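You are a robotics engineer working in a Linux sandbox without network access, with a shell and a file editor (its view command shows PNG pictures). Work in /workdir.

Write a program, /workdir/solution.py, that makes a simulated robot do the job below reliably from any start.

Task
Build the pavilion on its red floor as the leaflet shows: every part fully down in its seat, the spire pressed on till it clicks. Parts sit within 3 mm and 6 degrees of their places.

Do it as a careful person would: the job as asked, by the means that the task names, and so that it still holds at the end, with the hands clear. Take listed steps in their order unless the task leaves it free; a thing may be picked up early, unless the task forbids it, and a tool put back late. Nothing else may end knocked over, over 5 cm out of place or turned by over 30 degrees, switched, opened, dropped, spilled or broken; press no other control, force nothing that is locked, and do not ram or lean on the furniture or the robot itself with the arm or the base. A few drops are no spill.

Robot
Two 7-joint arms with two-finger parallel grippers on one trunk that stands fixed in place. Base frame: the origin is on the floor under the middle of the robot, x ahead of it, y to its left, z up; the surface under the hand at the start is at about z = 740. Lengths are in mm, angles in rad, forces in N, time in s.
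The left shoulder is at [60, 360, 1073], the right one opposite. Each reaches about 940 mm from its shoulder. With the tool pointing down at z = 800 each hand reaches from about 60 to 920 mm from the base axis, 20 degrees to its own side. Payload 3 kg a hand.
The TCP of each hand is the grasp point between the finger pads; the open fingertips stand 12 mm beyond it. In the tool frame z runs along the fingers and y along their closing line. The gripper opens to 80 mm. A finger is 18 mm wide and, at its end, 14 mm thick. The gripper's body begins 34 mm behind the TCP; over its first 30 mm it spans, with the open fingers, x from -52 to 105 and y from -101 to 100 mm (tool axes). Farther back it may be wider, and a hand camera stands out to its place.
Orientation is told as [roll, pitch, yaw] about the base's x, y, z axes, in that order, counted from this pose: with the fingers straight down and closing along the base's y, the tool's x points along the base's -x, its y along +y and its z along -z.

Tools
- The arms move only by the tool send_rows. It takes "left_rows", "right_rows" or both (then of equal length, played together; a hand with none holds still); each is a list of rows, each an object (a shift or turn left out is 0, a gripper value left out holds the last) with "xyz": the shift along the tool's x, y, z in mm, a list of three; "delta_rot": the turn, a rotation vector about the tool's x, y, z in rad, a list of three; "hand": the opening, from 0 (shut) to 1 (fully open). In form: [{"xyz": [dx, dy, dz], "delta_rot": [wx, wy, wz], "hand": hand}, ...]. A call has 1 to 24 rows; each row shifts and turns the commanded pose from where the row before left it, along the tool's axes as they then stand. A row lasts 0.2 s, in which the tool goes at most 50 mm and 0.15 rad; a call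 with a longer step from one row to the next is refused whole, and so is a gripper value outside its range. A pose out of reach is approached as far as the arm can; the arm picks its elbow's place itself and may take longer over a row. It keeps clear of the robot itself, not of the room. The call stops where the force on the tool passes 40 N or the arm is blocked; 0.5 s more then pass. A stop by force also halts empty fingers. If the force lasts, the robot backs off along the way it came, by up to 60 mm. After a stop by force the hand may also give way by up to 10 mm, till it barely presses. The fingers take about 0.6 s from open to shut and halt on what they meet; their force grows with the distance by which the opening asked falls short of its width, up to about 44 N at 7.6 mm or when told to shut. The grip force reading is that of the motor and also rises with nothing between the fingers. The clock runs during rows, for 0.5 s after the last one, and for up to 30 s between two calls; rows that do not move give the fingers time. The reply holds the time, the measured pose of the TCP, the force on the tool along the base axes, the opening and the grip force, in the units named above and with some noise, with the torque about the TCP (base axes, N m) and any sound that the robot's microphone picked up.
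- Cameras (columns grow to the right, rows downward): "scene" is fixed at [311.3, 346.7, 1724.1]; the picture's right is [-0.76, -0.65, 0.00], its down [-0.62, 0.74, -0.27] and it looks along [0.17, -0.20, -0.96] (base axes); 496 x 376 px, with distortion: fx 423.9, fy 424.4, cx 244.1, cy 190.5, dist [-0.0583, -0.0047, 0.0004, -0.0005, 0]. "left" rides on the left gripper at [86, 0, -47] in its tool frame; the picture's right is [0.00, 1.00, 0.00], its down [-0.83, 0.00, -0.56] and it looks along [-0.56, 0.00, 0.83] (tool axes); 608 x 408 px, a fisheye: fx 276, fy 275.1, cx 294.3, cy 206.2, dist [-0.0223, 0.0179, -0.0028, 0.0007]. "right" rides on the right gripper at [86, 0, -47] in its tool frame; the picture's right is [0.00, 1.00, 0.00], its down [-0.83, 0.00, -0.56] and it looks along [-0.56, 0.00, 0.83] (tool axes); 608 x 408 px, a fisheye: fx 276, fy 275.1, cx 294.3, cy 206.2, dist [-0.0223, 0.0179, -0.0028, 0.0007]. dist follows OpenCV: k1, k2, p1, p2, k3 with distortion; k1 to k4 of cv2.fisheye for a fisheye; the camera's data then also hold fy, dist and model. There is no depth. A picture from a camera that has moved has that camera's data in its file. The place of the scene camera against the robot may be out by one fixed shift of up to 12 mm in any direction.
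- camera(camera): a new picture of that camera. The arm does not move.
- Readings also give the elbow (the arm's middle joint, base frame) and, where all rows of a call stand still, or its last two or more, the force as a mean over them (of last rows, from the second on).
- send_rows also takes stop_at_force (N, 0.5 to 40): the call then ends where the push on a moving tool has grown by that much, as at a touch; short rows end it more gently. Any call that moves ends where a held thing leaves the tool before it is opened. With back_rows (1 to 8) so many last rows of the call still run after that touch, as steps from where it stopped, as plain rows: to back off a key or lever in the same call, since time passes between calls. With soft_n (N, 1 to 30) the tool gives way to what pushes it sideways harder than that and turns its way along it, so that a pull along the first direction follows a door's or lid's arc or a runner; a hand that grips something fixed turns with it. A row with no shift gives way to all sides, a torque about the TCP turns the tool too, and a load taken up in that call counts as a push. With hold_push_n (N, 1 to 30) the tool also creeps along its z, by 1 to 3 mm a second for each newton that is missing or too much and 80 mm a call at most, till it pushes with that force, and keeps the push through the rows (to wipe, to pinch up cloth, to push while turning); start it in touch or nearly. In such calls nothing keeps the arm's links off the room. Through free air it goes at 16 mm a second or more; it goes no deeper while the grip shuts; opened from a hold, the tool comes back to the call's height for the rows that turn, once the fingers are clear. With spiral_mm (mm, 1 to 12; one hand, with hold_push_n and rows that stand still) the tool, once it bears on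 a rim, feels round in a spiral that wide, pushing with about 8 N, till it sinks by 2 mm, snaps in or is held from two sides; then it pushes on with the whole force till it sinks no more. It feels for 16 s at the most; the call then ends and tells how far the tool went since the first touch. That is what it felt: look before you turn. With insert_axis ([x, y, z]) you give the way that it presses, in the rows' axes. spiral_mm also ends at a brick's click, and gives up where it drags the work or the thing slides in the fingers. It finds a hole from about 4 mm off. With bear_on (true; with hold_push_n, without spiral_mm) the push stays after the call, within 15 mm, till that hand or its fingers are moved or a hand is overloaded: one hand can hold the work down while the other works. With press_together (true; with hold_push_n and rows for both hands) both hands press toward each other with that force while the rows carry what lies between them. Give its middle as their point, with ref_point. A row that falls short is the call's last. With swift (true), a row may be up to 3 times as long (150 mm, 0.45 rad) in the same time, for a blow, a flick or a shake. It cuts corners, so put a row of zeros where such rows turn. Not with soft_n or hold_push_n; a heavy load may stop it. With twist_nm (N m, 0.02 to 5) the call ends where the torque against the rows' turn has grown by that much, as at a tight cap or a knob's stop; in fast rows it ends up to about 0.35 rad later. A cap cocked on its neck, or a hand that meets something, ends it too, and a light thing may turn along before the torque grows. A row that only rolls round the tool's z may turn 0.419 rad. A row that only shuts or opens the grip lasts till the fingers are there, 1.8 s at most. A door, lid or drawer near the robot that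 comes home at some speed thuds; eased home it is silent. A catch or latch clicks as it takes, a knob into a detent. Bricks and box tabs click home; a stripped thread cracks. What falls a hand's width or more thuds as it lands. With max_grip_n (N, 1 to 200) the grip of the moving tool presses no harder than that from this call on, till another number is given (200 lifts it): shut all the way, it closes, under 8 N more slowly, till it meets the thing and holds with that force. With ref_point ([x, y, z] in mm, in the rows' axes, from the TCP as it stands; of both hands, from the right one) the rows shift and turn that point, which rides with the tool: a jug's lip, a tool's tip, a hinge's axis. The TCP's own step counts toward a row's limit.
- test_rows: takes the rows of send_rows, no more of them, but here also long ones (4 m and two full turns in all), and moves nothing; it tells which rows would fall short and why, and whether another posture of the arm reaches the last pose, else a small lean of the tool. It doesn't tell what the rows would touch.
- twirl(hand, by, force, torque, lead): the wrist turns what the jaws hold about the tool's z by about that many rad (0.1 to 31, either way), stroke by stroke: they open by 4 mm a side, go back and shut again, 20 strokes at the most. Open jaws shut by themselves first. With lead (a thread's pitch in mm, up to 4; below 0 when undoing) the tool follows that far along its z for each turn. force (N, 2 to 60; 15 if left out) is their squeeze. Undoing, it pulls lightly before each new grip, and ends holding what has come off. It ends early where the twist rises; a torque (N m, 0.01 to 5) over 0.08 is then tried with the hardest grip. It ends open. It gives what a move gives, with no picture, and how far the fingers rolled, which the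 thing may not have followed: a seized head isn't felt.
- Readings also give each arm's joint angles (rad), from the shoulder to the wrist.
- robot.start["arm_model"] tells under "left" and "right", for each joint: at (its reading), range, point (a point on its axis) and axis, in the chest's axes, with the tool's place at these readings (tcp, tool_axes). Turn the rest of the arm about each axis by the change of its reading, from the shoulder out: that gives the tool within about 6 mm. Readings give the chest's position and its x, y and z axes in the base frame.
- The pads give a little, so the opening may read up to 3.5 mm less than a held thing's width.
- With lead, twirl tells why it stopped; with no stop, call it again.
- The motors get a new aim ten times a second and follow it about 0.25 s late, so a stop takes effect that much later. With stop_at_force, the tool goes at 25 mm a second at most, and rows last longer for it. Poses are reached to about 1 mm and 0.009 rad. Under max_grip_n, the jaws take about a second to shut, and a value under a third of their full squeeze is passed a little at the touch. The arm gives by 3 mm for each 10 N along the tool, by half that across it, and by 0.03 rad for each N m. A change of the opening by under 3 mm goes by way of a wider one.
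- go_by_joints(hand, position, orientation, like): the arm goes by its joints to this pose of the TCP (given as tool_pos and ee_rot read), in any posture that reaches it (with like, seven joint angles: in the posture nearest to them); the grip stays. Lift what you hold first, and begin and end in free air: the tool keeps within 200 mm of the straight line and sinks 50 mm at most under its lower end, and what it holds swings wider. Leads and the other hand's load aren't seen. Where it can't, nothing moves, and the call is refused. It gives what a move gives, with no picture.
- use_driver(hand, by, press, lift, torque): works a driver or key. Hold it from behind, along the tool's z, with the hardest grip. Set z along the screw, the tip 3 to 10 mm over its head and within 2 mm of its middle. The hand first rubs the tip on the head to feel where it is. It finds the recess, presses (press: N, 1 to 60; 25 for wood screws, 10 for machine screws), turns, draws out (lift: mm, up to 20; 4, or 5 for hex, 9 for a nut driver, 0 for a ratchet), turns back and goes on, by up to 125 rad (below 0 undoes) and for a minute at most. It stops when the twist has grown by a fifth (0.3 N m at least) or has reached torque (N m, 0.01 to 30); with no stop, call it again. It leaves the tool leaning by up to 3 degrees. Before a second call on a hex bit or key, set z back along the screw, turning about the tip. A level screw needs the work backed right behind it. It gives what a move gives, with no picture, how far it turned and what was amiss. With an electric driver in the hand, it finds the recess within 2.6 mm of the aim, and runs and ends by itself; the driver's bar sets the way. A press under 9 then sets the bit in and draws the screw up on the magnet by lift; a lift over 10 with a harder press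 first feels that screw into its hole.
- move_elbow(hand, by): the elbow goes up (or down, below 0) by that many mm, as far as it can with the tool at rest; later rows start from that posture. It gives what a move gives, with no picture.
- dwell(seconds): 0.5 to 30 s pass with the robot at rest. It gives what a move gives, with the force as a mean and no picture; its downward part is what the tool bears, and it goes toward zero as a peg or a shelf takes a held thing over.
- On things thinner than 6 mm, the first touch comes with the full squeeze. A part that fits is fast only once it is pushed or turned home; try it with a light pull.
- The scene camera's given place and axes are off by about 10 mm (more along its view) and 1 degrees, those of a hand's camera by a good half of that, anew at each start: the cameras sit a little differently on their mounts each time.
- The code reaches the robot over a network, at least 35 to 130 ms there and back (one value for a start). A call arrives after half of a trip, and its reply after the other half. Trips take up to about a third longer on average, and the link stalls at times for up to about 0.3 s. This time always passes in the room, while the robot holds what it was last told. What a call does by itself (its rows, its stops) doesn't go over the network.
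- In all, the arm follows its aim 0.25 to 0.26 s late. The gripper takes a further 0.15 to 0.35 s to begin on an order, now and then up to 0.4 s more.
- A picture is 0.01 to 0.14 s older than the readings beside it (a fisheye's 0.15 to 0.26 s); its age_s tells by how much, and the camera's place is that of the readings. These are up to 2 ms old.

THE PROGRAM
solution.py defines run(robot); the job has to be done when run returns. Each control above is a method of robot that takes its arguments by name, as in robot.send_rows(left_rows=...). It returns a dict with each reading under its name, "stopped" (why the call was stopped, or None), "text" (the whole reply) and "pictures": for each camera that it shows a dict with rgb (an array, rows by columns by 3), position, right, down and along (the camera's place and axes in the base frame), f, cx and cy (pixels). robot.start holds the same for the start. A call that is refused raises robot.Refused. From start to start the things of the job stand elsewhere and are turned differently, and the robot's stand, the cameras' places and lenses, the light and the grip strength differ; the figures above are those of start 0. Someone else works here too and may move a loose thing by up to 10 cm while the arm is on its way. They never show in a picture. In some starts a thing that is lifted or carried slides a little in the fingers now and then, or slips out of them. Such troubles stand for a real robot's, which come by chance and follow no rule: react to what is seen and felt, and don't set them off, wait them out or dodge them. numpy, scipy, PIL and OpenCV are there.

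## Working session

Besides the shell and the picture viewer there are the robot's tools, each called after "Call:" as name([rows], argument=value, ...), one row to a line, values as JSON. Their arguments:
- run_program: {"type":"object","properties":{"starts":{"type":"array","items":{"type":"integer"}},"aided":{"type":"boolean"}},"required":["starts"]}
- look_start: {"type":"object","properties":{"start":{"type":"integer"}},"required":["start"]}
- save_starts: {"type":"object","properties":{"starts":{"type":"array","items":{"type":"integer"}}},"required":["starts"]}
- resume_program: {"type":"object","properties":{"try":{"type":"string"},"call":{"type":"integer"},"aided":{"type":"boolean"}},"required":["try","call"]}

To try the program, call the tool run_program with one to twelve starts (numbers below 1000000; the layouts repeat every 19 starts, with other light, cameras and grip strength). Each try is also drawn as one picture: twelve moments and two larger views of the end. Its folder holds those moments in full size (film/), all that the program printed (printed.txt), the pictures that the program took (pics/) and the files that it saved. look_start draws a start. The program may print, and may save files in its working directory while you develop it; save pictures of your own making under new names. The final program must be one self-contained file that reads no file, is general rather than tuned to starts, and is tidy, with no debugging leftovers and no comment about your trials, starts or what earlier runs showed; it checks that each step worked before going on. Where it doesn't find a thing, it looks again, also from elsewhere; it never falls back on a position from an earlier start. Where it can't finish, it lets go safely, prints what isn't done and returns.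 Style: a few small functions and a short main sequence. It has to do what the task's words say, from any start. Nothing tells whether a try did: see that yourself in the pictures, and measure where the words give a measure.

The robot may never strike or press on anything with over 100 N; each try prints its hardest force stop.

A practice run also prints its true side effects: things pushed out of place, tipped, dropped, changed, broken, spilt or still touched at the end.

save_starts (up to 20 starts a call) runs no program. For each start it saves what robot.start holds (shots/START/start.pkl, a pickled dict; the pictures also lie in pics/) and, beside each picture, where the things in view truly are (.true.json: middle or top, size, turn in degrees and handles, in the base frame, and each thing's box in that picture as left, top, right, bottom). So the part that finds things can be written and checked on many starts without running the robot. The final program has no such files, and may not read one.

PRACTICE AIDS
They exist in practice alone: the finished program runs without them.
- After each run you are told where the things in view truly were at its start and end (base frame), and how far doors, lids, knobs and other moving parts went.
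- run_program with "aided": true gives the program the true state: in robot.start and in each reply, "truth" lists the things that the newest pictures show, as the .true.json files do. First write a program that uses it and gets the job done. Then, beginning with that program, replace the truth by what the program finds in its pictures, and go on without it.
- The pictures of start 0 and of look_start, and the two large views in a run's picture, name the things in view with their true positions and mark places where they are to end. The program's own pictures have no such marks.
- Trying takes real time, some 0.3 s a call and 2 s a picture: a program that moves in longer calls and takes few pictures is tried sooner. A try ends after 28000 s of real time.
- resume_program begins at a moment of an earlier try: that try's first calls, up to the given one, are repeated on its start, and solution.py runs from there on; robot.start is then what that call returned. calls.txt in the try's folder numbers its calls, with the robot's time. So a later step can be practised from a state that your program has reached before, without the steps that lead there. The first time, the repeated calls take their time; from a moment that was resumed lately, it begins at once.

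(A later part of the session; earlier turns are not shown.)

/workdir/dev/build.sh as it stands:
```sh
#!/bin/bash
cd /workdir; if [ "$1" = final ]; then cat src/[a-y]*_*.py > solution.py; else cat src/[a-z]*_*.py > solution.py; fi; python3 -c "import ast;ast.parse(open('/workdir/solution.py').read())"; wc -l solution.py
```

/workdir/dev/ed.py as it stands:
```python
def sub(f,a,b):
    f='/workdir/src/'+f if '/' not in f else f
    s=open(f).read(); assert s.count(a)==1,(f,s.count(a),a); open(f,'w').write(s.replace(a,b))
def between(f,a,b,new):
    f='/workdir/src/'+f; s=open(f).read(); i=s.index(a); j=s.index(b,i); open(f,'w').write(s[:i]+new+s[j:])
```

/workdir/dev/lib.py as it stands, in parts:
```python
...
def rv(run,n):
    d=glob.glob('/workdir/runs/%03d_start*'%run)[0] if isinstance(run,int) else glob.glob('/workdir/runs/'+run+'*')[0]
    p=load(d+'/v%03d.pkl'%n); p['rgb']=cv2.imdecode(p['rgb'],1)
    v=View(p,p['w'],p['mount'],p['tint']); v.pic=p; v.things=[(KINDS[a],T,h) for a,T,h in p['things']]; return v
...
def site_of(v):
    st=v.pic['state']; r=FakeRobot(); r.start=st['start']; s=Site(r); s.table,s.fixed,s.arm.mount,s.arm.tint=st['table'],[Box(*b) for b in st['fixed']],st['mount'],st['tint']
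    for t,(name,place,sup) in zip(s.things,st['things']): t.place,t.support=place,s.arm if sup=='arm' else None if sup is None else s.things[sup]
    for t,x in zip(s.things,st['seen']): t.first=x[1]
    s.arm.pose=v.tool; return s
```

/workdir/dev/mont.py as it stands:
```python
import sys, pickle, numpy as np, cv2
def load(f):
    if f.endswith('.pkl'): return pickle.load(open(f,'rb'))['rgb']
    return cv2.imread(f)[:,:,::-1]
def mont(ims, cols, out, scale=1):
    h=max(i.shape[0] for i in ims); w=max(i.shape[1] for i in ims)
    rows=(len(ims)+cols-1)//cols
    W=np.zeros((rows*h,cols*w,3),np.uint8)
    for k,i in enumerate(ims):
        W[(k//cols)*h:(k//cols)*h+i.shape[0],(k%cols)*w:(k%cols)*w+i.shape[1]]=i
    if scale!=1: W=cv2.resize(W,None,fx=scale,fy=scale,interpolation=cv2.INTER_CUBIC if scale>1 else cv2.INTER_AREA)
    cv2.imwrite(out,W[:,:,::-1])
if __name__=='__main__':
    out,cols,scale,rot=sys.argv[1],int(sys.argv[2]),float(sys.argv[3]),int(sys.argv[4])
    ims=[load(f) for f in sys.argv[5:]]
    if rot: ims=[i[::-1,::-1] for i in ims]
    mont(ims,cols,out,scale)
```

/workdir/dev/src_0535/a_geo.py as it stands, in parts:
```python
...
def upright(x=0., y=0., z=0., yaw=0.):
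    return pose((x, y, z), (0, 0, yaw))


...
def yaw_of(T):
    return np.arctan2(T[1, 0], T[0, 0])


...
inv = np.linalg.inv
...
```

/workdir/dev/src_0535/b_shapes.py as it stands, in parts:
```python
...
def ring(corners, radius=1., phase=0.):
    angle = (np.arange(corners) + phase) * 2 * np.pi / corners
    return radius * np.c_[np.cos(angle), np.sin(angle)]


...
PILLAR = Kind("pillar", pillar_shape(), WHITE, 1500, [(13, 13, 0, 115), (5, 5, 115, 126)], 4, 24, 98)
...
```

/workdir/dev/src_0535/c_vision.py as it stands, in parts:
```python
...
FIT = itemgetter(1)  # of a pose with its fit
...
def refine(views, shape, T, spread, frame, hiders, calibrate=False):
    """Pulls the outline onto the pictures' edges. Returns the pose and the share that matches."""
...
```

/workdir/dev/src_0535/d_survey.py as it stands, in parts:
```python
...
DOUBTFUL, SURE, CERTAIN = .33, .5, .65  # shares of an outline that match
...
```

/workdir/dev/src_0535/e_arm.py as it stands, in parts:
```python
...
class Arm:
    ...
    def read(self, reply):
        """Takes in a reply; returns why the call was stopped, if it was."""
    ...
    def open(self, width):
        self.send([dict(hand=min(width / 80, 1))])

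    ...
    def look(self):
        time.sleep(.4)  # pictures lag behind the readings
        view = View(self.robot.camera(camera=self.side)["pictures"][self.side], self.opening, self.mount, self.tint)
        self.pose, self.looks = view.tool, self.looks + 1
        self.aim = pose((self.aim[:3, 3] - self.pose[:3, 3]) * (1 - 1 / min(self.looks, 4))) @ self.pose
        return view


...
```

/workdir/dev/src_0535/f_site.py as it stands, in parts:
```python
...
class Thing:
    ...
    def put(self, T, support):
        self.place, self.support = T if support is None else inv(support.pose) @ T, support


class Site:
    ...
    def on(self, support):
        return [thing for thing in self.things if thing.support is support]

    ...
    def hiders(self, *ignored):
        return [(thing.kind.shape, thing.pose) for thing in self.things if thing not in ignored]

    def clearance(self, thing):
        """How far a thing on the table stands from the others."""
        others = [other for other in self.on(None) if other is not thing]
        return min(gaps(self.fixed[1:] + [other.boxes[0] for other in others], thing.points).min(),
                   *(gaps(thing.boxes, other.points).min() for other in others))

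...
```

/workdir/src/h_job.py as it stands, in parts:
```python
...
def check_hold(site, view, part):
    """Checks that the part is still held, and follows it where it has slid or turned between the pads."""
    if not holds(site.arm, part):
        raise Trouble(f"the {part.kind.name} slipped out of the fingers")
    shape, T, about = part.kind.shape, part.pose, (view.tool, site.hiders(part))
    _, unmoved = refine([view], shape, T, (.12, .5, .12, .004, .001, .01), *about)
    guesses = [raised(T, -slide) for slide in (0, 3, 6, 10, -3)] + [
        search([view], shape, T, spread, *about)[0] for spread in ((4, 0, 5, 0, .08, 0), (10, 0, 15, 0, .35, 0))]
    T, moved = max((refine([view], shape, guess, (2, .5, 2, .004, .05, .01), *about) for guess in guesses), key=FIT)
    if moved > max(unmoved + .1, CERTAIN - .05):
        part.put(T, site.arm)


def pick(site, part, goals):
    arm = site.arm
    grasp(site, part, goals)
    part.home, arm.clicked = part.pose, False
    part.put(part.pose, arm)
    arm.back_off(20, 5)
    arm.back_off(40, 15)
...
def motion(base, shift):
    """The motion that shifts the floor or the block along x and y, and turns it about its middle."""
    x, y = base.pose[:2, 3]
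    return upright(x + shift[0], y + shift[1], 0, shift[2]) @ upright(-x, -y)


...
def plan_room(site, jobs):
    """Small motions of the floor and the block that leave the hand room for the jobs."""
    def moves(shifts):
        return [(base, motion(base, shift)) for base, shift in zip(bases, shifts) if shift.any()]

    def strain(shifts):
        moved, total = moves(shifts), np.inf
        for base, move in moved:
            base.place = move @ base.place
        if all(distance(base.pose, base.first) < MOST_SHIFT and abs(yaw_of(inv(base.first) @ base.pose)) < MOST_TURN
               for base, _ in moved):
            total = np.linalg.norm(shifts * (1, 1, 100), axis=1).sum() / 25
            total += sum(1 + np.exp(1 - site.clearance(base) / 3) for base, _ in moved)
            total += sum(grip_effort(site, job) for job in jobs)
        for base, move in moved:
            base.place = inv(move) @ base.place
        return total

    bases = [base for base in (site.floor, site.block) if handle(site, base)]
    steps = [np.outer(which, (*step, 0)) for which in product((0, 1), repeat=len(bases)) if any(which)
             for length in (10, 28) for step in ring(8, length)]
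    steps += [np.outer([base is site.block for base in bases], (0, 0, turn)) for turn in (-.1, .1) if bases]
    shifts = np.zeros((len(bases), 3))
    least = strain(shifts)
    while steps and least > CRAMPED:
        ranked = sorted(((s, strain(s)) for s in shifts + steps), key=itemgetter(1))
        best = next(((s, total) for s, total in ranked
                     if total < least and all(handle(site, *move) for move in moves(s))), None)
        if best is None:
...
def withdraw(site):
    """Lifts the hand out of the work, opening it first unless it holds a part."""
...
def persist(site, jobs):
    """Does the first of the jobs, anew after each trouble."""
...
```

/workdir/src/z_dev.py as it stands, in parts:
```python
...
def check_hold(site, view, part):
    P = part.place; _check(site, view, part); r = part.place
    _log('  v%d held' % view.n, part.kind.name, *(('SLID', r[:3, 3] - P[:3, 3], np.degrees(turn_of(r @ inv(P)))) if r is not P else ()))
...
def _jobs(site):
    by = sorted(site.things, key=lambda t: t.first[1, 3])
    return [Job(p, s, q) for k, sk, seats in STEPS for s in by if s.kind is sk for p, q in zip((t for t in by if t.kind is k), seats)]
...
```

View /tmp/v/a.png

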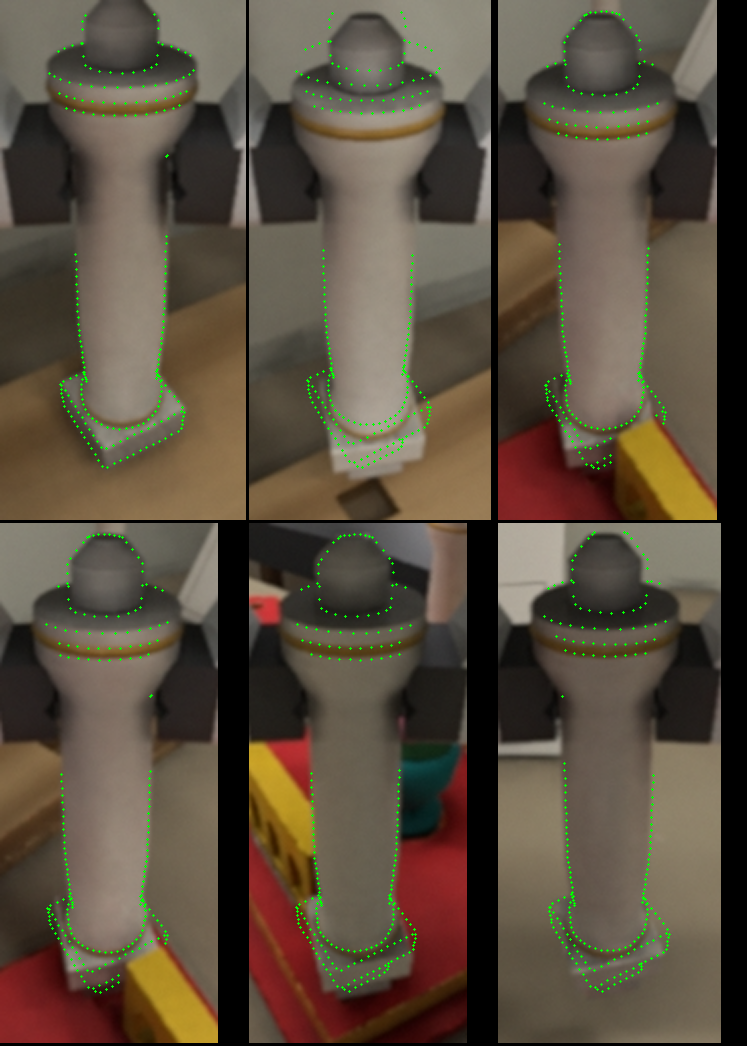

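```bash
cd /workdir; cat src/c_vision.py src/g_seek.py
```

```text
# ---------------------------------------------------------------- vision

FIT = itemgetter(1)  # of a pose with its fit
LENS = pose((85.8, 0, -46.75))
LENS[:3, :3] = unit(np.array([[0, 1, 0], [-.826, 0, -.563], [-.563, 0, .826]])).T
# For each colour, the weights of red, green and blue that set it off from its surroundings.
LIKENESS = np.array([[1, -1, 0], [-.2, 1, -.9], [-1, 1, 0], [-.6, 0, 1], [.8, .2, -1.4], [1, 0, -1], [.5, .5, -1.2]],
                    np.float32)


class View:
    """A picture of the hand camera; `mount` corrects the camera's place on the hand."""

    def __init__(self, picture, opening, mount=np.eye(4), tint=(1, 1, 1)):
        axes = np.array([picture[key] for key in ("right", "down", "along")]).T
        self.given = pose(picture["position"], Rotation.from_matrix(axes).as_rotvec())
        self.tool, self.mount = self.given @ inv(LENS), mount
        self.focal = np.array([picture["f"], picture["fy"]])
        self.centre = np.array([picture["cx"], picture["cy"]])
        self.warp = np.r_[picture["dist"][3::-1], 1]
        self.rgb = picture["rgb"] / (255 * np.float32(tint))
        self.fingers = finger_shape(opening)

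    @property
    def camera(self):
        return self.given @ self.mount

    def project(self, points):
        local = carry(inv(self.camera), points)
        across = np.hypot(local[..., :1], local[..., 1:2]) + 1e-9
        angle = np.arctan2(across, local[..., 2:])
        radius = np.minimum(angle, 1.5) * np.polyval(self.warp, np.minimum(angle, 1.5) ** 2)
        return self.centre + self.focal * radius * local[..., :2] / across

    def shows(self, points, hiders=()):
        """Which points lie in the picture, hidden by neither the fingers nor the hiders."""
        pixels = self.project(points)
        shown = np.linalg.norm((pixels - self.centre) / self.focal, axis=1) < 1.03
        shown &= ((pixels > 4) & (pixels < np.array(self.rgb.shape[1::-1]) - 5)).all(1)
        for shape, T in [(self.fingers, self.tool), *hiders]:
            back = inv(T)
            shown[shown] = ~shape.hides(carry(back, points[shown]), carry(back, self.camera[:3, 3]), .8)
        return shown


def sample(image, pixels):
    pixels = pixels.astype(np.float32)
    return cv2.remap(image, pixels[..., 0], pixels[..., 1], cv2.INTER_LINEAR, borderMode=cv2.BORDER_REPLICATE)


def outline(view, shape, T, hiders):
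    """A shape's visible edge points, with their outward directions in the picture, colours and weights."""
    points, tangent, face_a, face_b, (sharp, colour, *_) = (
        *np.split(shape.edges[:, :12], 4, 1), shape.edges[:, 12:].T)
    eye = carry(inv(T), view.camera[:3, 3])
    sight = unit(eye - points)
    front_a, front_b = (face_a * sight).sum(1) > .15 * (sharp == 2), (face_b * sight).sum(1) > 0
    keep = np.where(sharp == 2, front_a, (front_a != front_b) | (front_a & (sharp == 1)))
    outward = np.where((front_a & (sharp > 0))[:, None], face_b, unit(face_a + face_b))
    keep[keep] = ~shape.hides(points[keep], eye, -.25)
    keep[keep] = view.shows(carry(T, points[keep]), hiders)
    points = points[keep]
    pixels, ahead, outside = (view.project(carry(T, points + .1 * step))
                              for step in (0, tangent[keep], outward[keep]))
    normal = unit(ahead - pixels)[:, ::-1] * [1, -1]
    normal *= np.sign(((outside - pixels) * normal).sum(1))[:, None]
    length = 10 * np.linalg.norm(ahead - pixels, axis=1)
    return points, normal, colour[keep].astype(int), np.minimum(length / 3, 1)


def nearest_edges(view, pixels, normal, colour, reach):
    """How far along each normal the nearest clear colour edge lies, and how much it counts."""
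    steps = np.arange(-reach - 2, reach + 2.01, .5)
    line = pixels[:, None] + steps[:, None] * normal[:, None]
    beside = normal[:, None, ::-1] * [1, -1]
    profile = sum(sample(view.rgb, line + k * beside) for k in (-1, 0, 1)) / 3
    change = gaussian_filter1d(profile, 1.5, axis=1, order=1)
    slope = np.linalg.norm(change, axis=2) / (np.linalg.norm(profile, axis=2).mean(1, keepdims=True) + .1)
    leaving = (change * LIKENESS[colour][:, None]).sum(2) < 0
    peak = (slope >= np.roll(slope, 1, 1)) & (slope > np.roll(slope, -1, 1)) & (abs(steps) <= reach)
    merit = peak * slope * np.where(leaving, 1, .6 * np.isin(colour, (WHITE, BROWN))[:, None])
    best = (merit * np.exp(-.7 * (steps / reach) ** 2)).argmax(1).clip(1, len(steps) - 2)
    before, top, after = (slope[np.arange(len(best)), best + k] for k in (-1, 0, 1))
    offset = steps[best] + .25 * np.clip((after - before) / (2 * top - before - after + 1e-9), -1, 1)
    return offset, merit.any(1) * np.clip(top / .015 - .3, 0, 1)


def shifted(T, frame, step):
    return frame @ pose(step[:3], step[3:6]) @ inv(frame) @ T


def search(views, shape, T, spread, frame, hiders, stages=((4, 1), (2.5, .4), (1.3, .15))):
    """The pose within `spread` of T at which the shape's outline best bounds its colours, and its score."""
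    random = np.random.default_rng(0)
    for blur, share in stages:
        steps = random.uniform(-1, 1, (1000, 6)) * spread * share
        steps[0] = 0
        turns, score = Rotation.from_rotvec(steps[:, 3:]).as_matrix().swapaxes(1, 2), np.zeros(len(steps))
        for view in views:
            visible = outline(view, shape, T, hiders)
            if len(visible[0]) < 8:
                continue
            points, normal, colour, size = (column[::1 + len(column) * len(views) // 250] for column in visible)
            pixels = view.project(carry(frame, carry(inv(frame) @ T, points) @ turns + steps[:, None, :3]))
            for c in set(colour):
                image = cv2.GaussianBlur(view.rgb @ LIKENESS[c], (0, 0), blur / 2)
                at, out = pixels[:, colour == c], blur * normal[colour == c]
                contrast = np.tanh(8 * (sample(image, at - out) - sample(image, at + out)))
                score += contrast @ size[colour == c] / size.sum()
        T = shifted(T, frame, steps[score.argmax()])
    return T, score.max()


def refine(views, shape, T, spread, frame, hiders, calibrate=False):
    """Pulls the outline onto the pictures' edges. Returns the pose and the share that matches."""
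    scale = np.r_[spread, np.multiply(calibrate, [15, 15, 15, .02, .02, .02])]
    free, mounts = np.flatnonzero(scale), [view.mount for view in views]

    def place(x):
        step = np.zeros(12)
        step[free] = x * scale[free]
        for view, mount in zip(views, mounts):
            view.mount = mount @ pose(step[6:9], step[9:])
        return shifted(T, frame, step)

    def misses(x):
        at = place(x)
        return np.concatenate([((view.project(carry(at, points)) - goal) * normal).sum(1)
                               for view, points, goal, normal, *_ in matches])

    x = np.zeros(len(free))
    for reach in (4, 3, 2, 2):
        matches, at = [], place(x)
        for view in views:
            points, normal, colour, size = outline(view, shape, at, hiders)
            if len(points) >= 8:
                pixels = view.project(carry(at, points))
                offset, strength = nearest_edges(view, pixels, normal, colour, reach)
                matches.append((view, points, pixels + offset[:, None] * normal, normal, strength, size))
        if not matches:
            return at, 0.
        (strength, size), miss = np.hstack([match[4:] for match in matches]), misses(x)
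        slopes = np.array([(misses(x + 1e-4 * e) - miss) / 1e-4 for e in np.eye(len(x))]).T
        for _ in range(5):
            weighted = slopes.T * strength * size / (1 + (miss / (.25 * reach)) ** 2)
            step = -np.linalg.solve(weighted @ slopes + np.eye(len(x)), weighted @ miss + x)
            x, miss = x + step, miss + slopes @ step
    tolerance = .6 + 110 / min(distance(view.camera, T) for view in views)  # pixels
    return place(x), np.average(np.minimum(2 * strength, 1) * (abs(miss) < tolerance), weights=size)


def locate(views, shape, T, spread, frame=None, hiders=()):
    """The pose of a shape expected near T, and how well it fits (0 to 1).

    `spread` bounds its shifts and turns along the axes of `frame`, by default its own.
    """
    frame = T if frame is None else frame
    guesses = T, search(views, shape, T, spread, frame, hiders)[0]
    return max((refine(views, shape, guess, spread, frame, hiders) for guess in guesses), key=FIT)


# ---------------------------------------------------------------- finding a lost part


def colour_spots(site, views, part, points):
    """Clusters of the points at which the views agree on the part's colour and no known thing explains it."""
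    kind, alike, votes = part.kind, Shape(), []
    for T, (x, y, z), _ in site.fixed[1:] * (kind.colour == WHITE) + [
            box for thing in site.things if thing is not part and thing.kind.colour == kind.colour
            for box in thing.boxes]:
        alike.box(x + 3, y + 3, -z - 3, z + 3, at=T)
    for view in views:
        mask = cv2.dilate(cv2.medianBlur(np.uint8(colours(view.rgb) == kind.colour), 3), np.ones((3, 3)))
        row, column = np.clip(view.project(points)[:, ::-1].round(), 0, np.array(mask.shape) - 1).astype(int).T
        votes.append(mask[row, column] > 0)
    shared = sum(votes) > 1
    points, votes = points[shared], np.where(np.array(votes)[:, shared], 1, -1)
    for view, vote in zip(views, votes):
        eye = view.camera[:3, 3]
        behind = eye + (points - eye) * (site.table - eye[2]) / (points[:, 2:] - eye[2])
        vote *= view.shows(points, site.hiders(part)) & ~(alike.hides(behind, eye, 0) & (vote > 0))
    free = np.all([depths(box, points) > 4 for box in site.obstacles(part)], 0)
    weights, spots = free * (votes.sum(0) - 1).clip(0) ** 2, []
    points, weights = points[weights > 0], weights[weights > 0]
    while len(points) > 3 and len(spots) < 4:
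        density = [weights[near].sum() for near in cKDTree(points).query_ball_point(points, 10)]
        near = np.linalg.norm(points - points[np.argmax(density)], axis=1) < kind.size * .8
        spots.append(np.average(points[near], 0, weights[near]))
        points, weights = points[~near], weights[~near]
    return spots


def standing_fits(site, views, part, spot):
    """Fits of the part upright on each level that lies under a spot."""
    kind, hiders, fits = part.kind, site.hiders(part), []
    spread = *[max(20, kind.size / 3.5)] * 2, 0, 0, 0, .2 * (kind.turns > 0)
    levels = {box.pose[2, 3] + box.half[2] for box in site.obstacles(part)[len(site.fixed):]
              if min(box.half[:2]) > 20 and depths(box, np.array([(*spot[:2], box.pose[2, 3])]))[0] < 15}
    for level, yaw in product(levels | {site.table}, np.arange(0, 2 * np.pi / (kind.turns or 24), .4)):
        guess = upright(*spot[:2], level, yaw)
        T, _ = search(views, kind.shape, guess, spread, guess, hiders)
        fits.append(refine(views, kind.shape, T, spread, T, hiders))
    return fits


def toppled_fits(site, views, part, spot):
    """Fits of the part as it leans or lies at about a spot."""
    kind, frame, hiders, fits = part.kind, pose(spot), site.hiders(part), []
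    middle = pose(-kind.shape.edges[kind.shape.edges[:, -1] == kind.colour, :3].mean(0))
    spread = np.r_[[7 + kind.size / 10] * 3, .25, .25, .25]
    guesses = [frame @ upright(yaw=heading) @ pose(turn=(0, tilt, 0)) @ upright(yaw=spin) @ middle
               for tilt, heading in product((.4, 1, 1.57, 2.05), np.arange(0, 6.2, .45))
               for spin in (0, np.pi / 2)[:1 + (kind is RAILING)]]
    rough = [search(views, kind.shape, guess, spread, frame, hiders, [(4, 1)]) for guess in guesses]
    for T, _ in sorted(rough, key=FIT)[-10:]:
        T, _ = search(views, kind.shape, T, .7 * spread, frame, hiders)
        T, _ = refine(views, kind.shape, T, spread, frame, hiders)
        T, fit = refine(views, kind.shape, T, spread, frame, hiders)
        points = carry(T, kind.shape.edges[:, :3])
        if points[:, 2].min() > site.table - 3 and gaps(site.obstacles(part), points).min() < 8:
            spin = 0 if kind.turns else np.arctan2(T[2, 1], T[2, 0])  # lays a round part's y level
            fits.append((T @ upright(yaw=spin), fit))
    return fits


def seek(site, part, views, likely):
    """Finds a part that was dropped or moved: at a likely pose, standing elsewhere, or near its way."""
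    def at_likely(views, lean=0.):
        return [locate(views, kind.shape, T, (2, 2, 10 * lean, lean, lean, .05), T @ upright(z=kind.depth), hiders)
                for T in likely]

    kind, hiders = part.kind, site.hiders(part)
    aside = cKDTree(np.linspace(likely[0][:2, 3], likely[-1][:2, 3], 20)).query(PLAN)[0]
    likely = likely + [T for T, fit in site.vacant(candidates(views, kind, kind.shape, site.table, hiders), part)
                       if fit > CERTAIN]
    for reach in (130, 350):
        area = PLAN[aside < reach]
        points = np.vstack([np.c_[area, np.full(len(area), site.table + z)] for z in range(5, 200, 5)])
        spots = [carry(T, (0, 0, kind.height / 2)) for T, fit in at_likely(views) if fit > SURE]
        for spot in spots + colour_spots(site, views, part, points):
            close = site.look_round(spot)
            askew = at_likely(close, .22) + toppled_fits(site, close, part, spot)
            fits = at_likely(close) + standing_fits(site, close, part, spot) + [(T, fit - .08) for T, fit in askew]
            T, fit = max(fits, key=FIT)
            if fit > SURE:
                return part.put(T, None)
    raise Trouble(f"the {part.kind.name} is not to be found")
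```

```bash
cd /workdir; cat > dev/t34.py <<'EOF'
exec(open('/workdir/dev/lib.py').read())
def held_views(pat):
    for d in sorted(glob.glob('/workdir/runs/'+pat+'*')):
        for l in open(d+'/log.txt'):
            w=l.split()
            if len(w)>3 and w[2]=='held' and w[3]=='pillar': yield d.split('/')[-1],int(w[1][1:])
for pat in sys.argv[1:]:
  for d,n in held_views(pat):
    v=rv(d,n); s=site_of(v); part=s.on(s.arm)[0]; s.arm.closed_at=s.arm.opening
    check_hold(s,v,part); T=part.pose; hid_=s.hiders(part)
    spins=np.arange(-5,6)*np.pi/22
    R=[refine([v],PILLAR.shape,T@upright(yaw=a),(.3,.3,.3,0,0,.05),T,hid_) for a in spins]
    f=np.array([r[1] for r in R]); k=f.argmax()
    print(d,n,'%.2f gain %.2f spin %.0f'%(f[5],f[k]-f[5],np.degrees(yaw_of(inv(T)@R[k][0]))),f,flush=True)
EOF
(python dev/t34.py 034_start133 034_start12 > /tmp/a.txt & python dev/t34.py 034_start138 034_start139 033_start110 033_start111 > /tmp/b.txt; wait); grep start133 /tmp/a.txt | cut -c1-140; grep -v start133 /tmp/a.txt /tmp/b.txt -h | sort -k5 -n -r | head -12;  cat /tmp/a.txt /tmp/b.txt | wc -l
```

```text
034_start133 54 0.87 gain 0.00 spin 2 [0.7  0.7  0.71 0.72 0.86 0.87 0.87 0.73 0.69 0.66 0.71]
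034_start133 55 0.72 gain 0.00 spin 1 [0.64 0.61 0.63 0.65 0.69 0.72 0.7  0.63 0.62 0.61 0.62]
034_start133 56 0.74 gain 0.00 spin 1 [0.67 0.66 0.66 0.67 0.7  0.74 0.72 0.67 0.63 0.62 0.63]
034_start133 57 0.75 gain 0.02 spin 4 [0.69 0.69 0.68 0.68 0.72 0.75 0.76 0.7  0.68 0.65 0.66]
034_start133 63 0.76 gain 0.00 spin 1 [0.65 0.67 0.66 0.67 0.75 0.76 0.73 0.67 0.64 0.63 0.65]
034_start133 64 0.75 gain 0.02 spin -5 [0.64 0.64 0.68 0.72 0.77 0.75 0.73 0.7  0.65 0.66 0.68]
034_start133 65 0.74 gain 0.04 spin 4 [0.68 0.67 0.71 0.69 0.73 0.74 0.77 0.67 0.65 0.67 0.67]
034_start133 66 0.76 gain 0.00 spin 3 [0.71 0.72 0.71 0.73 0.71 0.76 0.76 0.69 0.68 0.67 0.69]
034_start133 72 0.72 gain 0.07 spin -17 [0.73 0.74 0.76 0.79 0.76 0.72 0.67 0.71 0.72 0.7  0.69]
034_start133 73 0.74 gain 0.09 spin -20 [0.68 0.74 0.79 0.83 0.77 0.74 0.72 0.71 0.74 0.75 0.74]
034_start133 74 0.74 gain 0.10 spin -23 [0.73 0.78 0.84 0.83 0.79 0.74 0.71 0.72 0.76 0.74 0.76]
034_start133 75 0.79 gain 0.08 spin -23 [0.77 0.81 0.87 0.83 0.8  0.79 0.72 0.73 0.77 0.76 0.76]
034_start133 76 0.77 gain 0.07 spin -24 [0.74 0.77 0.84 0.76 0.76 0.77 0.72 0.73 0.74 0.74 0.74]
034_start133 77 0.73 gain 0.08 spin -24 [0.71 0.76 0.81 0.74 0.76 0.73 0.72 0.72 0.73 0.72 0.73]
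034_start133 78 0.66 gain 0.06 spin -26 [0.66 0.67 0.72 0.7  0.7  0.66 0.64 0.65 0.67 0.64 0.67]
034_start133 79 0.66 gain 0.03 spin 40 [0.65 0.66 0.67 0.67 0.68 0.66 0.61 0.64 0.64 0.65 0.69]
034_start133 80 0.69 gain 0.03 spin -26 [0.64 0.63 0.72 0.69 0.7  0.69 0.63 0.64 0.66 0.63 0.65]
034_start133 81 0.72 gain 0.08 spin -24 [0.73 0.72 0.8  0.75 0.76 0.72 0.72 0.7  0.71 0.72 0.69]
034_start133 82 0.70 gain 0.09 spin -24 [0.71 0.71 0.79 0.75 0.78 0.7  0.71 0.69 0.69 0.72 0.7 ]
034_start133 91 0.66 gain 0.02 spin -34 [0.65 0.68 0.67 0.67 0.67 0.66 0.64 0.62 0.66 0.63 0.64]
034_start133 92 0.63 gain 0.02 spin -36 [0.62 0.65 0.63 0.64 0.64 0.63 0.59 0.59 0.6  0.58 0.6 ]
034_start133 93 0.66 gain 0.00 spin -12 [0.62 0.64 0.66 0.65 0.66 0.66 0.6  0.62 0.61 0.61 0.6 ]
034_start133 94 0.58 gain 0.06 spin -13 [0.59 0.61 0.62 0.64 0.64 0.58 0.53 0.55 0.58 0.54 0.55]
034_start133 95 0.58 gain 0.04 spin -17 [0.59 0.56 0.59 0.62 0.61 0.58 0.53 0.54 0.54 0.55 0.54]
034_start133 96 0.58 gain 0.05 spin -18 [0.55 0.54 0.59 0.62 0.57 0.58 0.52 0.53 0.51 0.53 0.52]
034_start133 97 0.60 gain 0.01 spin -12 [0.57 0.57 0.59 0.61 0.61 0.6  0.51 0.51 0.51 0.54 0.55]
034_start133 98 0.58 gain 0.05 spin -13 [0.57 0.59 0.56 0.62 0.63 0.58 0.57 0.53 0.5  0.53 0.54]
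034_start133 99 0.53 gain 0.07 spin -17 [0.52 0.52 0.53 0.59 0.57 0.53 0.53 0.46 0.48 0.48 0.49]
034_start133 100 0.53 gain 0.05 spin -17 [0.55 0.5  0.52 0.58 0.56 0.53 0.52 0.46 0.47 0.48 0.51]
034_start133 117 0.71 gain 0.03 spin -15 [0.67 0.7  0.67 0.74 0.72 0.71 0.68 0.65 0.69 0.67 0.63]
034_start133 122 0.87 gain 0.00 spin 1 [0.61 0.66 0.64 0.67 0.84 0.87 0.86 0.75 0.64 0.64 0.61]
034_start133 123 0.83 gain 0.03 spin 2 [0.61 0.64 0.62 0.66 0.83 0.83 0.86 0.77 0.66 0.66 0.62]
034_start133 124 0.83 gain 0.03 spin 2 [0.61 0.65 0.63 0.67 0.82 0.83 0.86 0.83 0.67 0.65 0.62]
034_start133 125 0.84 gain 0.00 spin -0 [0.63 0.64 0.66 0.67 0.85 0.84 0.82 0.8  0.67 0.68 0.64]
034_start133 131 0.85 gain 0.00 spin -2 [0.69 0.68 0.71 0.75 0.81 0.85 0.81 0.68 0.66 0.69 0.68]
034_start133 132 0.82 gain 0.00 spin -1 [0.67 0.65 0.67 0.65 0.78 0.82 0.8  0.64 0.61 0.62 0.59]
034_start133 133 0.81 gain 0.01 spin 1 [0.67 0.69 0.7  0.72 0.79 0.81 0.82 0.66 0.66 0.65 0.67]
034_start133 134 0.83 gain 0.00 spin -1 [0.7  0.7  0.69 0.71 0.78 0.83 0.82 0.65 0.68 0.67 0.7 ]
034_start138 48 0.74 gain 0.05 spin 2 [0.66 0.67 0.61 0.72 0.76 0.74 0.79 0.66 0.68 0.65 0.67]
034_start139 68 0.91 gain 0.02 spin -1 [0.71 0.71 0.69 0.82 0.92 0.91 0.88 0.85 0.71 0.71 0.68]
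034_start139 60 0.88 gain 0.02 spin 1 [0.74 0.73 0.74 0.76 0.88 0.88 0.9  0.72 0.74 0.73 0.76]
034_start127 80 0.92 gain 0.02 spin 1 [0.72 0.79 0.76 0.77 0.89 0.92 0.93 0.75 0.71 0.71 0.7 ]
034_start127 73 0.84 gain 0.02 spin 1 [0.66 0.69 0.71 0.74 0.82 0.84 0.87 0.7  0.7  0.67 0.71]
034_start127 71 0.88 gain 0.02 spin -3 [0.74 0.76 0.75 0.79 0.9  0.88 0.88 0.69 0.73 0.72 0.71]
034_start127 64 0.89 gain 0.02 spin -1 [0.74 0.76 0.77 0.81 0.91 0.89 0.88 0.77 0.76 0.74 0.74]
034_start127 62 0.88 gain 0.02 spin -1 [0.75 0.74 0.73 0.76 0.9  0.88 0.88 0.75 0.73 0.7  0.72]
034_start122 94 0.88 gain 0.02 spin -2 [0.7  0.71 0.71 0.73 0.9  0.88 0.86 0.69 0.67 0.69 0.72]
034_start122 85 0.76 gain 0.02 spin 3 [0.68 0.67 0.65 0.7  0.76 0.76 0.78 0.71 0.69 0.72 0.73]
034_start122 103 0.78 gain 0.02 spin -4 [0.63 0.66 0.65 0.66 0.8  0.78 0.74 0.65 0.63 0.65 0.65]
033_start110 78 0.87 gain 0.02 spin -2 [0.7  0.72 0.72 0.77 0.9  0.87 0.89 0.78 0.69 0.73 0.69]
151
```

```bash
cd /workdir; cat > /tmp/e.py <<'EOF'
exec(open('/workdir/dev/ed.py').read())
sub('h_job.py','''    if moved > max(unmoved + .1, CERTAIN - .05):
        part.put(T, site.arm)

''','''    if moved > max(unmoved + .1, CERTAIN - .05):
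        part.put(T, site.arm)
    if part.kind is PILLAR:  # its round shaft may also have spun
        spins = [refine([view], shape, part.pose @ upright(yaw=spin), (.3, .3, .3, 0, 0, .05), part.pose, about[1])
                 for spin in np.arange(-5, 6) / 7]
        T, spun = max(spins, key=FIT)
        if spun > spins[5][1] + .05:
            part.put(T, site.arm)

''')
sub('h_job.py','''        return [(base, motion(base, shift)) for base, shift in zip(bases, shifts) if shift.any()]''',
'''        return [(base, motion(base, shift)) for base, shift in zip(bases, shifts) if length(shift) > 5]''')
sub('h_job.py','''    def moves(shifts):
''','''    def length(shifts):
        return np.linalg.norm(shifts * (1, 1, 100), axis=-1).sum()

    def moves(shifts):
''')
sub('h_job.py','''            total = np.linalg.norm(shifts * (1, 1, 100), axis=1).sum() / 25
            total += sum(1 + np.exp(1 - site.clearance(base) / 3) for base, _ in moved)
''','''            total = length(shifts) / 25 + sum(1 + np.exp(1 - site.clearance(base) / 3) for base, _ in moved)
''')
sub('h_job.py','''             for length in (10, 28) for step in ring(8, length)]''','''             for radius in (10, 28) for step in ring(8, radius)]''')
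EOF
python /tmp/e.py; awk '$1>=108 && $1<=262' runs/034_start133/log.txt | grep -v "swing" | cut -c1-170 | head -70
```

```text
 109   v19 spot floor 0.98 d [ 0.9 -0.2  0.   0.   0.  -0.1] [446.  218.9 740. ]
 109   v19 spot urn 0.69 d [ 0.5 -0.1  0.   0.   0.   0. ] [446.5 218.9 753. ]
 109 ROOM [('block', '[556.9 417.0 740.0|0.0 0.0 -89.7]', '[576.7 397.2 740.0|0.0 0.0 -89.7]')]
 109 GRIP railing 1.3 at [472.1 380.6 748. ] tilt 0 h [ 0.  0. 47.] 10 True yaw,pitch [ 0.3 11.5  0. ]
 145   v20 spot railing 0.98 d [ 0.1 -0.   0.   0.   0.   0.1] [472.2 380.5 748. ]
 147   v21 spot railing 0.93 d [-0.3  0.   0.   0.   0.  -0.1] [471.8 380.6 748. ]
 150   v22 spot railing 0.95 d [-0.2  0.1  0.   0.   0.   0.2] [471.6 380.7 748. ]
 154   closed 9.9 [0.  0.5 0.1]
 154   v23 spot railing 0.94 d [-0.   0.1  0.   0.   0.   0.2] [471.6 380.8 748. ]
 161 DRAGGED block [576.1 397.4 740.0|0.0 0.0 -89.7]
 175 find floor True [445.7 218.8 740.0|0.0 0.0 167.2]
 193 find block True [572.6 403.3 740.0|0.0 0.0 -86.1]
 193 find roof True [409.0 16.0 740.0|0.0 0.0 81.8]
 206 find dome True [402.6 -126.5 740.0|0.0 0.0 0.6]
 206 find spire True [562.5 -60.9 740.0|0.0 0.0 0.0]
 206 ROOM []
 206 GRIP railing 0.9 at [489.8 361.8 748. ] tilt 0 h [ 0.  0. 47.] 10 True yaw,pitch [ 4.2 -0.   0. ]
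 213   v32 spot railing 1.00 d [ 1.3 -0.5  0.   0.   0.  -3.2] [491.1 361.3 748. ]
 216   v33 spot railing 0.97 d [-0.3  0.   0.   0.   0.   0. ] [490.8 361.3 748. ]
 219   v34 spot railing 0.96 d [-0.2 -0.1  0.   0.   0.   0.1] [490.6 361.3 748. ]
 223   closed 9.5 [-0.4  0.2  0.2]
 223   v35 spot railing 0.94 d [ 0.  -0.4  0.   0.   0.  -0.3] [490.7 360.8 748. ]
 227   v36 held railing SLID [0.1 0.  9.8] [-0.   0.1  0.2]
 234   v37 held railing SLID [ 2.4 -0.   2.8] [-0.1  1.8 -0. ]
 234   v37 spot floor 0.89 d [ 0.  -0.1  0.   0.   0.  -0. ] [445.8 218.7 740. ]
 234   misfit 2.57 32.1 0.032 [ 2.3 -1.2]
 237   v38 held railing
 237   v38 spot floor 0.92 d [ 0.  -0.2  0.   0.   0.   0.1] [445.8 218.6 740. ]
 237   misfit 1.22 10.8 0.004 [ 1.1 -0.4]
 239   v39 held railing
 239   v39 spot floor 0.89 d [-0.3  0.1  0.   0.   0.  -0. ] [445.5 218.7 740. ]
 239   misfit 1.12 0.4 0.004 [-0.2 -1.1]
 242   PROBE F [ 0.   0.3 -0.4] [ 0.4 -0.2  1. ]
 244   REPLY the force on the tool changed by a [] F [ 0.3 -0.1  1. ] w 9.4
 244   misfit 0.63 1.1 0.003 [-0.3  0.5]
 246   v40 spot floor 0.88 d [-0.3  1.3  0.   0.   0.   0.4] [445.2 220.  740. ]
 246   v40 spot railing 1.00 d [-0.4  0.1  0.   0.   0.  -0. ] [495.6 208.9 753. ]
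 246 ROOM []
 246 GRIP railing 2.3 at [485.4 433.5 748. ] tilt 0 h [ 0. -0. 47.] 10 True yaw,pitch [ 3.9 11.5  0. ]
 260   v41 spot railing 1.00 d [-0.1  0.2  0.   0.   0.  -0.3] [485.3 433.7 748. ]
 262   v42 spot railing 0.96 d [-0.1  0.3  0.   0.   0.   0. ] [485.2 434.  748. ]
```

```bash
cd /workdir; cat dev/resume.py; ls dev/*.py | tr '\n' ' '; ls /tmp/*.py | tr '\n' ' '
```

```text
import sys,glob,pickle,base64,zlib
run,n,snip=sys.argv[1:4]
d=glob.glob('/workdir/runs/'+run+'*')[0]
st=pickle.load(open(d+'/v%03d.pkl'%int(n),'rb'))['state']
src=''.join(open(f).read() for f in sorted(glob.glob('/workdir/src/[a-z]*_*.py')))
src+='\nimport base64,zlib\n_STATE=%r\n'%base64.b64encode(zlib.compress(pickle.dumps(st)))
src+='def run(robot):\n    try: _go(robot)\n    except Trouble: pass\n    finally: _done()\ndef _go(robot):\n    site=_restore(robot,pickle.loads(zlib.decompress(base64.b64decode(_STATE)))); arm=site.arm; T=site.things\n'+''.join('    '+l for l in open(snip))
open('/workdir/solution.py','w').write(src); print(d.split('/')[-1],'call',st['call'])
dev/base.py dev/dims.py dev/e1.py dev/e2.py dev/e3.py dev/e4.py dev/e5.py dev/e6.py dev/e7.py dev/ed.py dev/geo.py dev/kin.py dev/lib.py dev/mont.py dev/plan.py dev/resume.py dev/sum.py dev/t1.py dev/t10.py dev/t11.py dev/t12.py dev/t13.py dev/t14.py dev/t15.py dev/t16.py dev/t17.py dev/t18.py dev/t19.py dev/t2.py dev/t20.py dev/t21.py dev/t22.py dev/t23.py dev/t24.py dev/t25.py dev/t26.py dev/t27.py dev/t28.py dev/t29.py dev/t3.py dev/t30.py dev/t31.py dev/t32.py dev/t33.py dev/t34.py dev/t4.py dev/t5.py dev/t6.py dev/t7.py dev/t8.py dev/t9.py /tmp/a.py /tmp/b.py /tmp/e.py /tmp/p.py /tmp/q.py /tmp/r.py /tmp/s.py /tmp/snip.py 
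```

```bash
cd /workdir; cat > /tmp/snip.py <<'EOF'
J=_jobs(site); part=site.on(arm)[0]; part.tried=()
job=[j for j in J if j.part is part][0]
check_hold(site, arm.look(), part)
persist(site, J[J.index(job):])
withdraw(site)
EOF
python dev/resume.py 034_start133 72 /tmp/snip.py
```

```text
034_start133 call 210
```

Call:
resume_program(try="034_start133", call=210)

```text
start 133: the program ran to its end; ended at 444 s after 17 calls; force stops 0; side effects: none; picture: runs/035_start133/film.png
truly, at the start (base frame, mm): pavilion floor middle [445.0, 219.0, 754.0], turned -13.0 degrees; foam pillar middle [557.0, 453.0, 811.0], turned -90.0 degrees; foam pillar middle [557.0, 381.0, 811.0], turned -90.0 degrees; foam pillar middle [667.0, 453.0, 811.0], turned -90.0 degrees; foam pillar middle [667.0, 381.0, 811.0], turned -90.0 degrees; foam railing middle [472.0, 452.0, 776.0], turned -90.0 degrees; foam railing middle [472.0, 380.0, 776.0], turned -90.0 degrees; flower urn middle [609.0, 89.0, 776.0], turned 125.0 degrees; pavilion roof middle [409.0, 16.0, 763.0], turned -98.0 degrees; onion dome middle [403.0, -127.0, 770.0], turned -92.0 degrees; spire middle [563.0, -61.0, 758.0], turned -49.0 degrees; drying block middle [557.0, 417.0, 751.0], turned -90.0 degrees; foam ladybird middle [457.0, -285.0, 749.0], turned -90.0 degrees; large petal ring middle [602.0, -290.0, 745.0], turned -82.0 degrees; leaflet middle [838.0, 245.0, 873.0], turned -93.0 degrees; leaf pair middle [372.0, -300.0, 746.0], turned -96.0 degrees
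truly, at the end (base frame, mm): pavilion floor middle [445.0, 220.0, 754.0], turned -12.0 degrees; foam pillar middle [507.0, 260.0, 816.0], turned 78.0 degrees; foam pillar middle [384.0, 180.0, 816.0], turned -102.0 degrees; foam pillar middle [680.0, 447.0, 811.0], turned -86.0 degrees; foam pillar middle [485.0, 158.0, 816.0], turned -102.0 degrees; foam railing middle [394.0, 230.0, 781.0], turned 167.0 degrees; foam railing middle [496.0, 209.0, 781.0], turned -12.0 degrees; flower urn middle [445.0, 219.0, 789.0], turned 126.0 degrees; pavilion roof middle [409.0, 16.0, 763.0], turned -98.0 degrees; onion dome middle [403.0, -127.0, 770.0], turned -92.0 degrees; spire middle [563.0, -61.0, 758.0], turned -49.0 degrees; drying block middle [573.0, 403.0, 751.0], turned -86.0 degrees; leaflet middle [838.0, 245.0, 873.0], turned -93.0 degrees; clock stalk middle [455.0, -500.0, 787.0], turned -90.0 degrees; seed disc middle [457.0, -375.0, 746.0], turned -90.0 degrees; leaf pair middle [372.0, -300.0, 746.0], turned -96.0 degrees
END 444.5 227
```

```bash
cd /workdir; grep -v swing runs/035_start133/log.txt | cut -c1-150 | head -30; dev/build.sh
```

```text
 415   v1 held pillar SLID [ 0.2 -0.6  3. ] [ 0.1 -1.1 17.3]
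 422   v2 held pillar SLID [ 3.9 -0.1 -0.4] [-0.   1.4 -0.3]
 422   v2 spot floor 0.93 d [ 0.3  0.2  0.   0.   0.  -0.1] [445.9 220.5 740. ]
 422   misfit 4.27 35.3 0.027 [4.3 0.2]
 426   v3 held pillar
 426   v3 spot floor 0.83 d [-0.1 -0.2  0.   0.   0.   0. ] [445.9 220.2 740. ]
 426   misfit 0.99 10.4 0.007 [0.7 0.6]
 429   v4 held pillar
 429   v4 spot floor 0.83 d [ 0.1 -0.1  0.   0.   0.   0. ] [446.  220.2 740. ]
 429   misfit 0.64 0.2 0.008 [-0.3  0.6]
 432   PROBE F [-0.4  0.3  0.8] [-0.3  0.3  1.1]
 435   REPLY the force on the tool changed by a [] F [0.3 0.  0. ] w 17.5
 435   misfit 0.43 0.5 0.006 [-0.2 -0.4]
 439   v5 spot floor 0.87 d [-0.5 -0.5  0.   0.   0.  -0.1] [445.4 219.7 740. ]
 439   v5 spot pillar 0.72 d [0.2 0.5 0.  0.  0.  0.7] [507.6 259.9 753. ]
1602 solution.py
```

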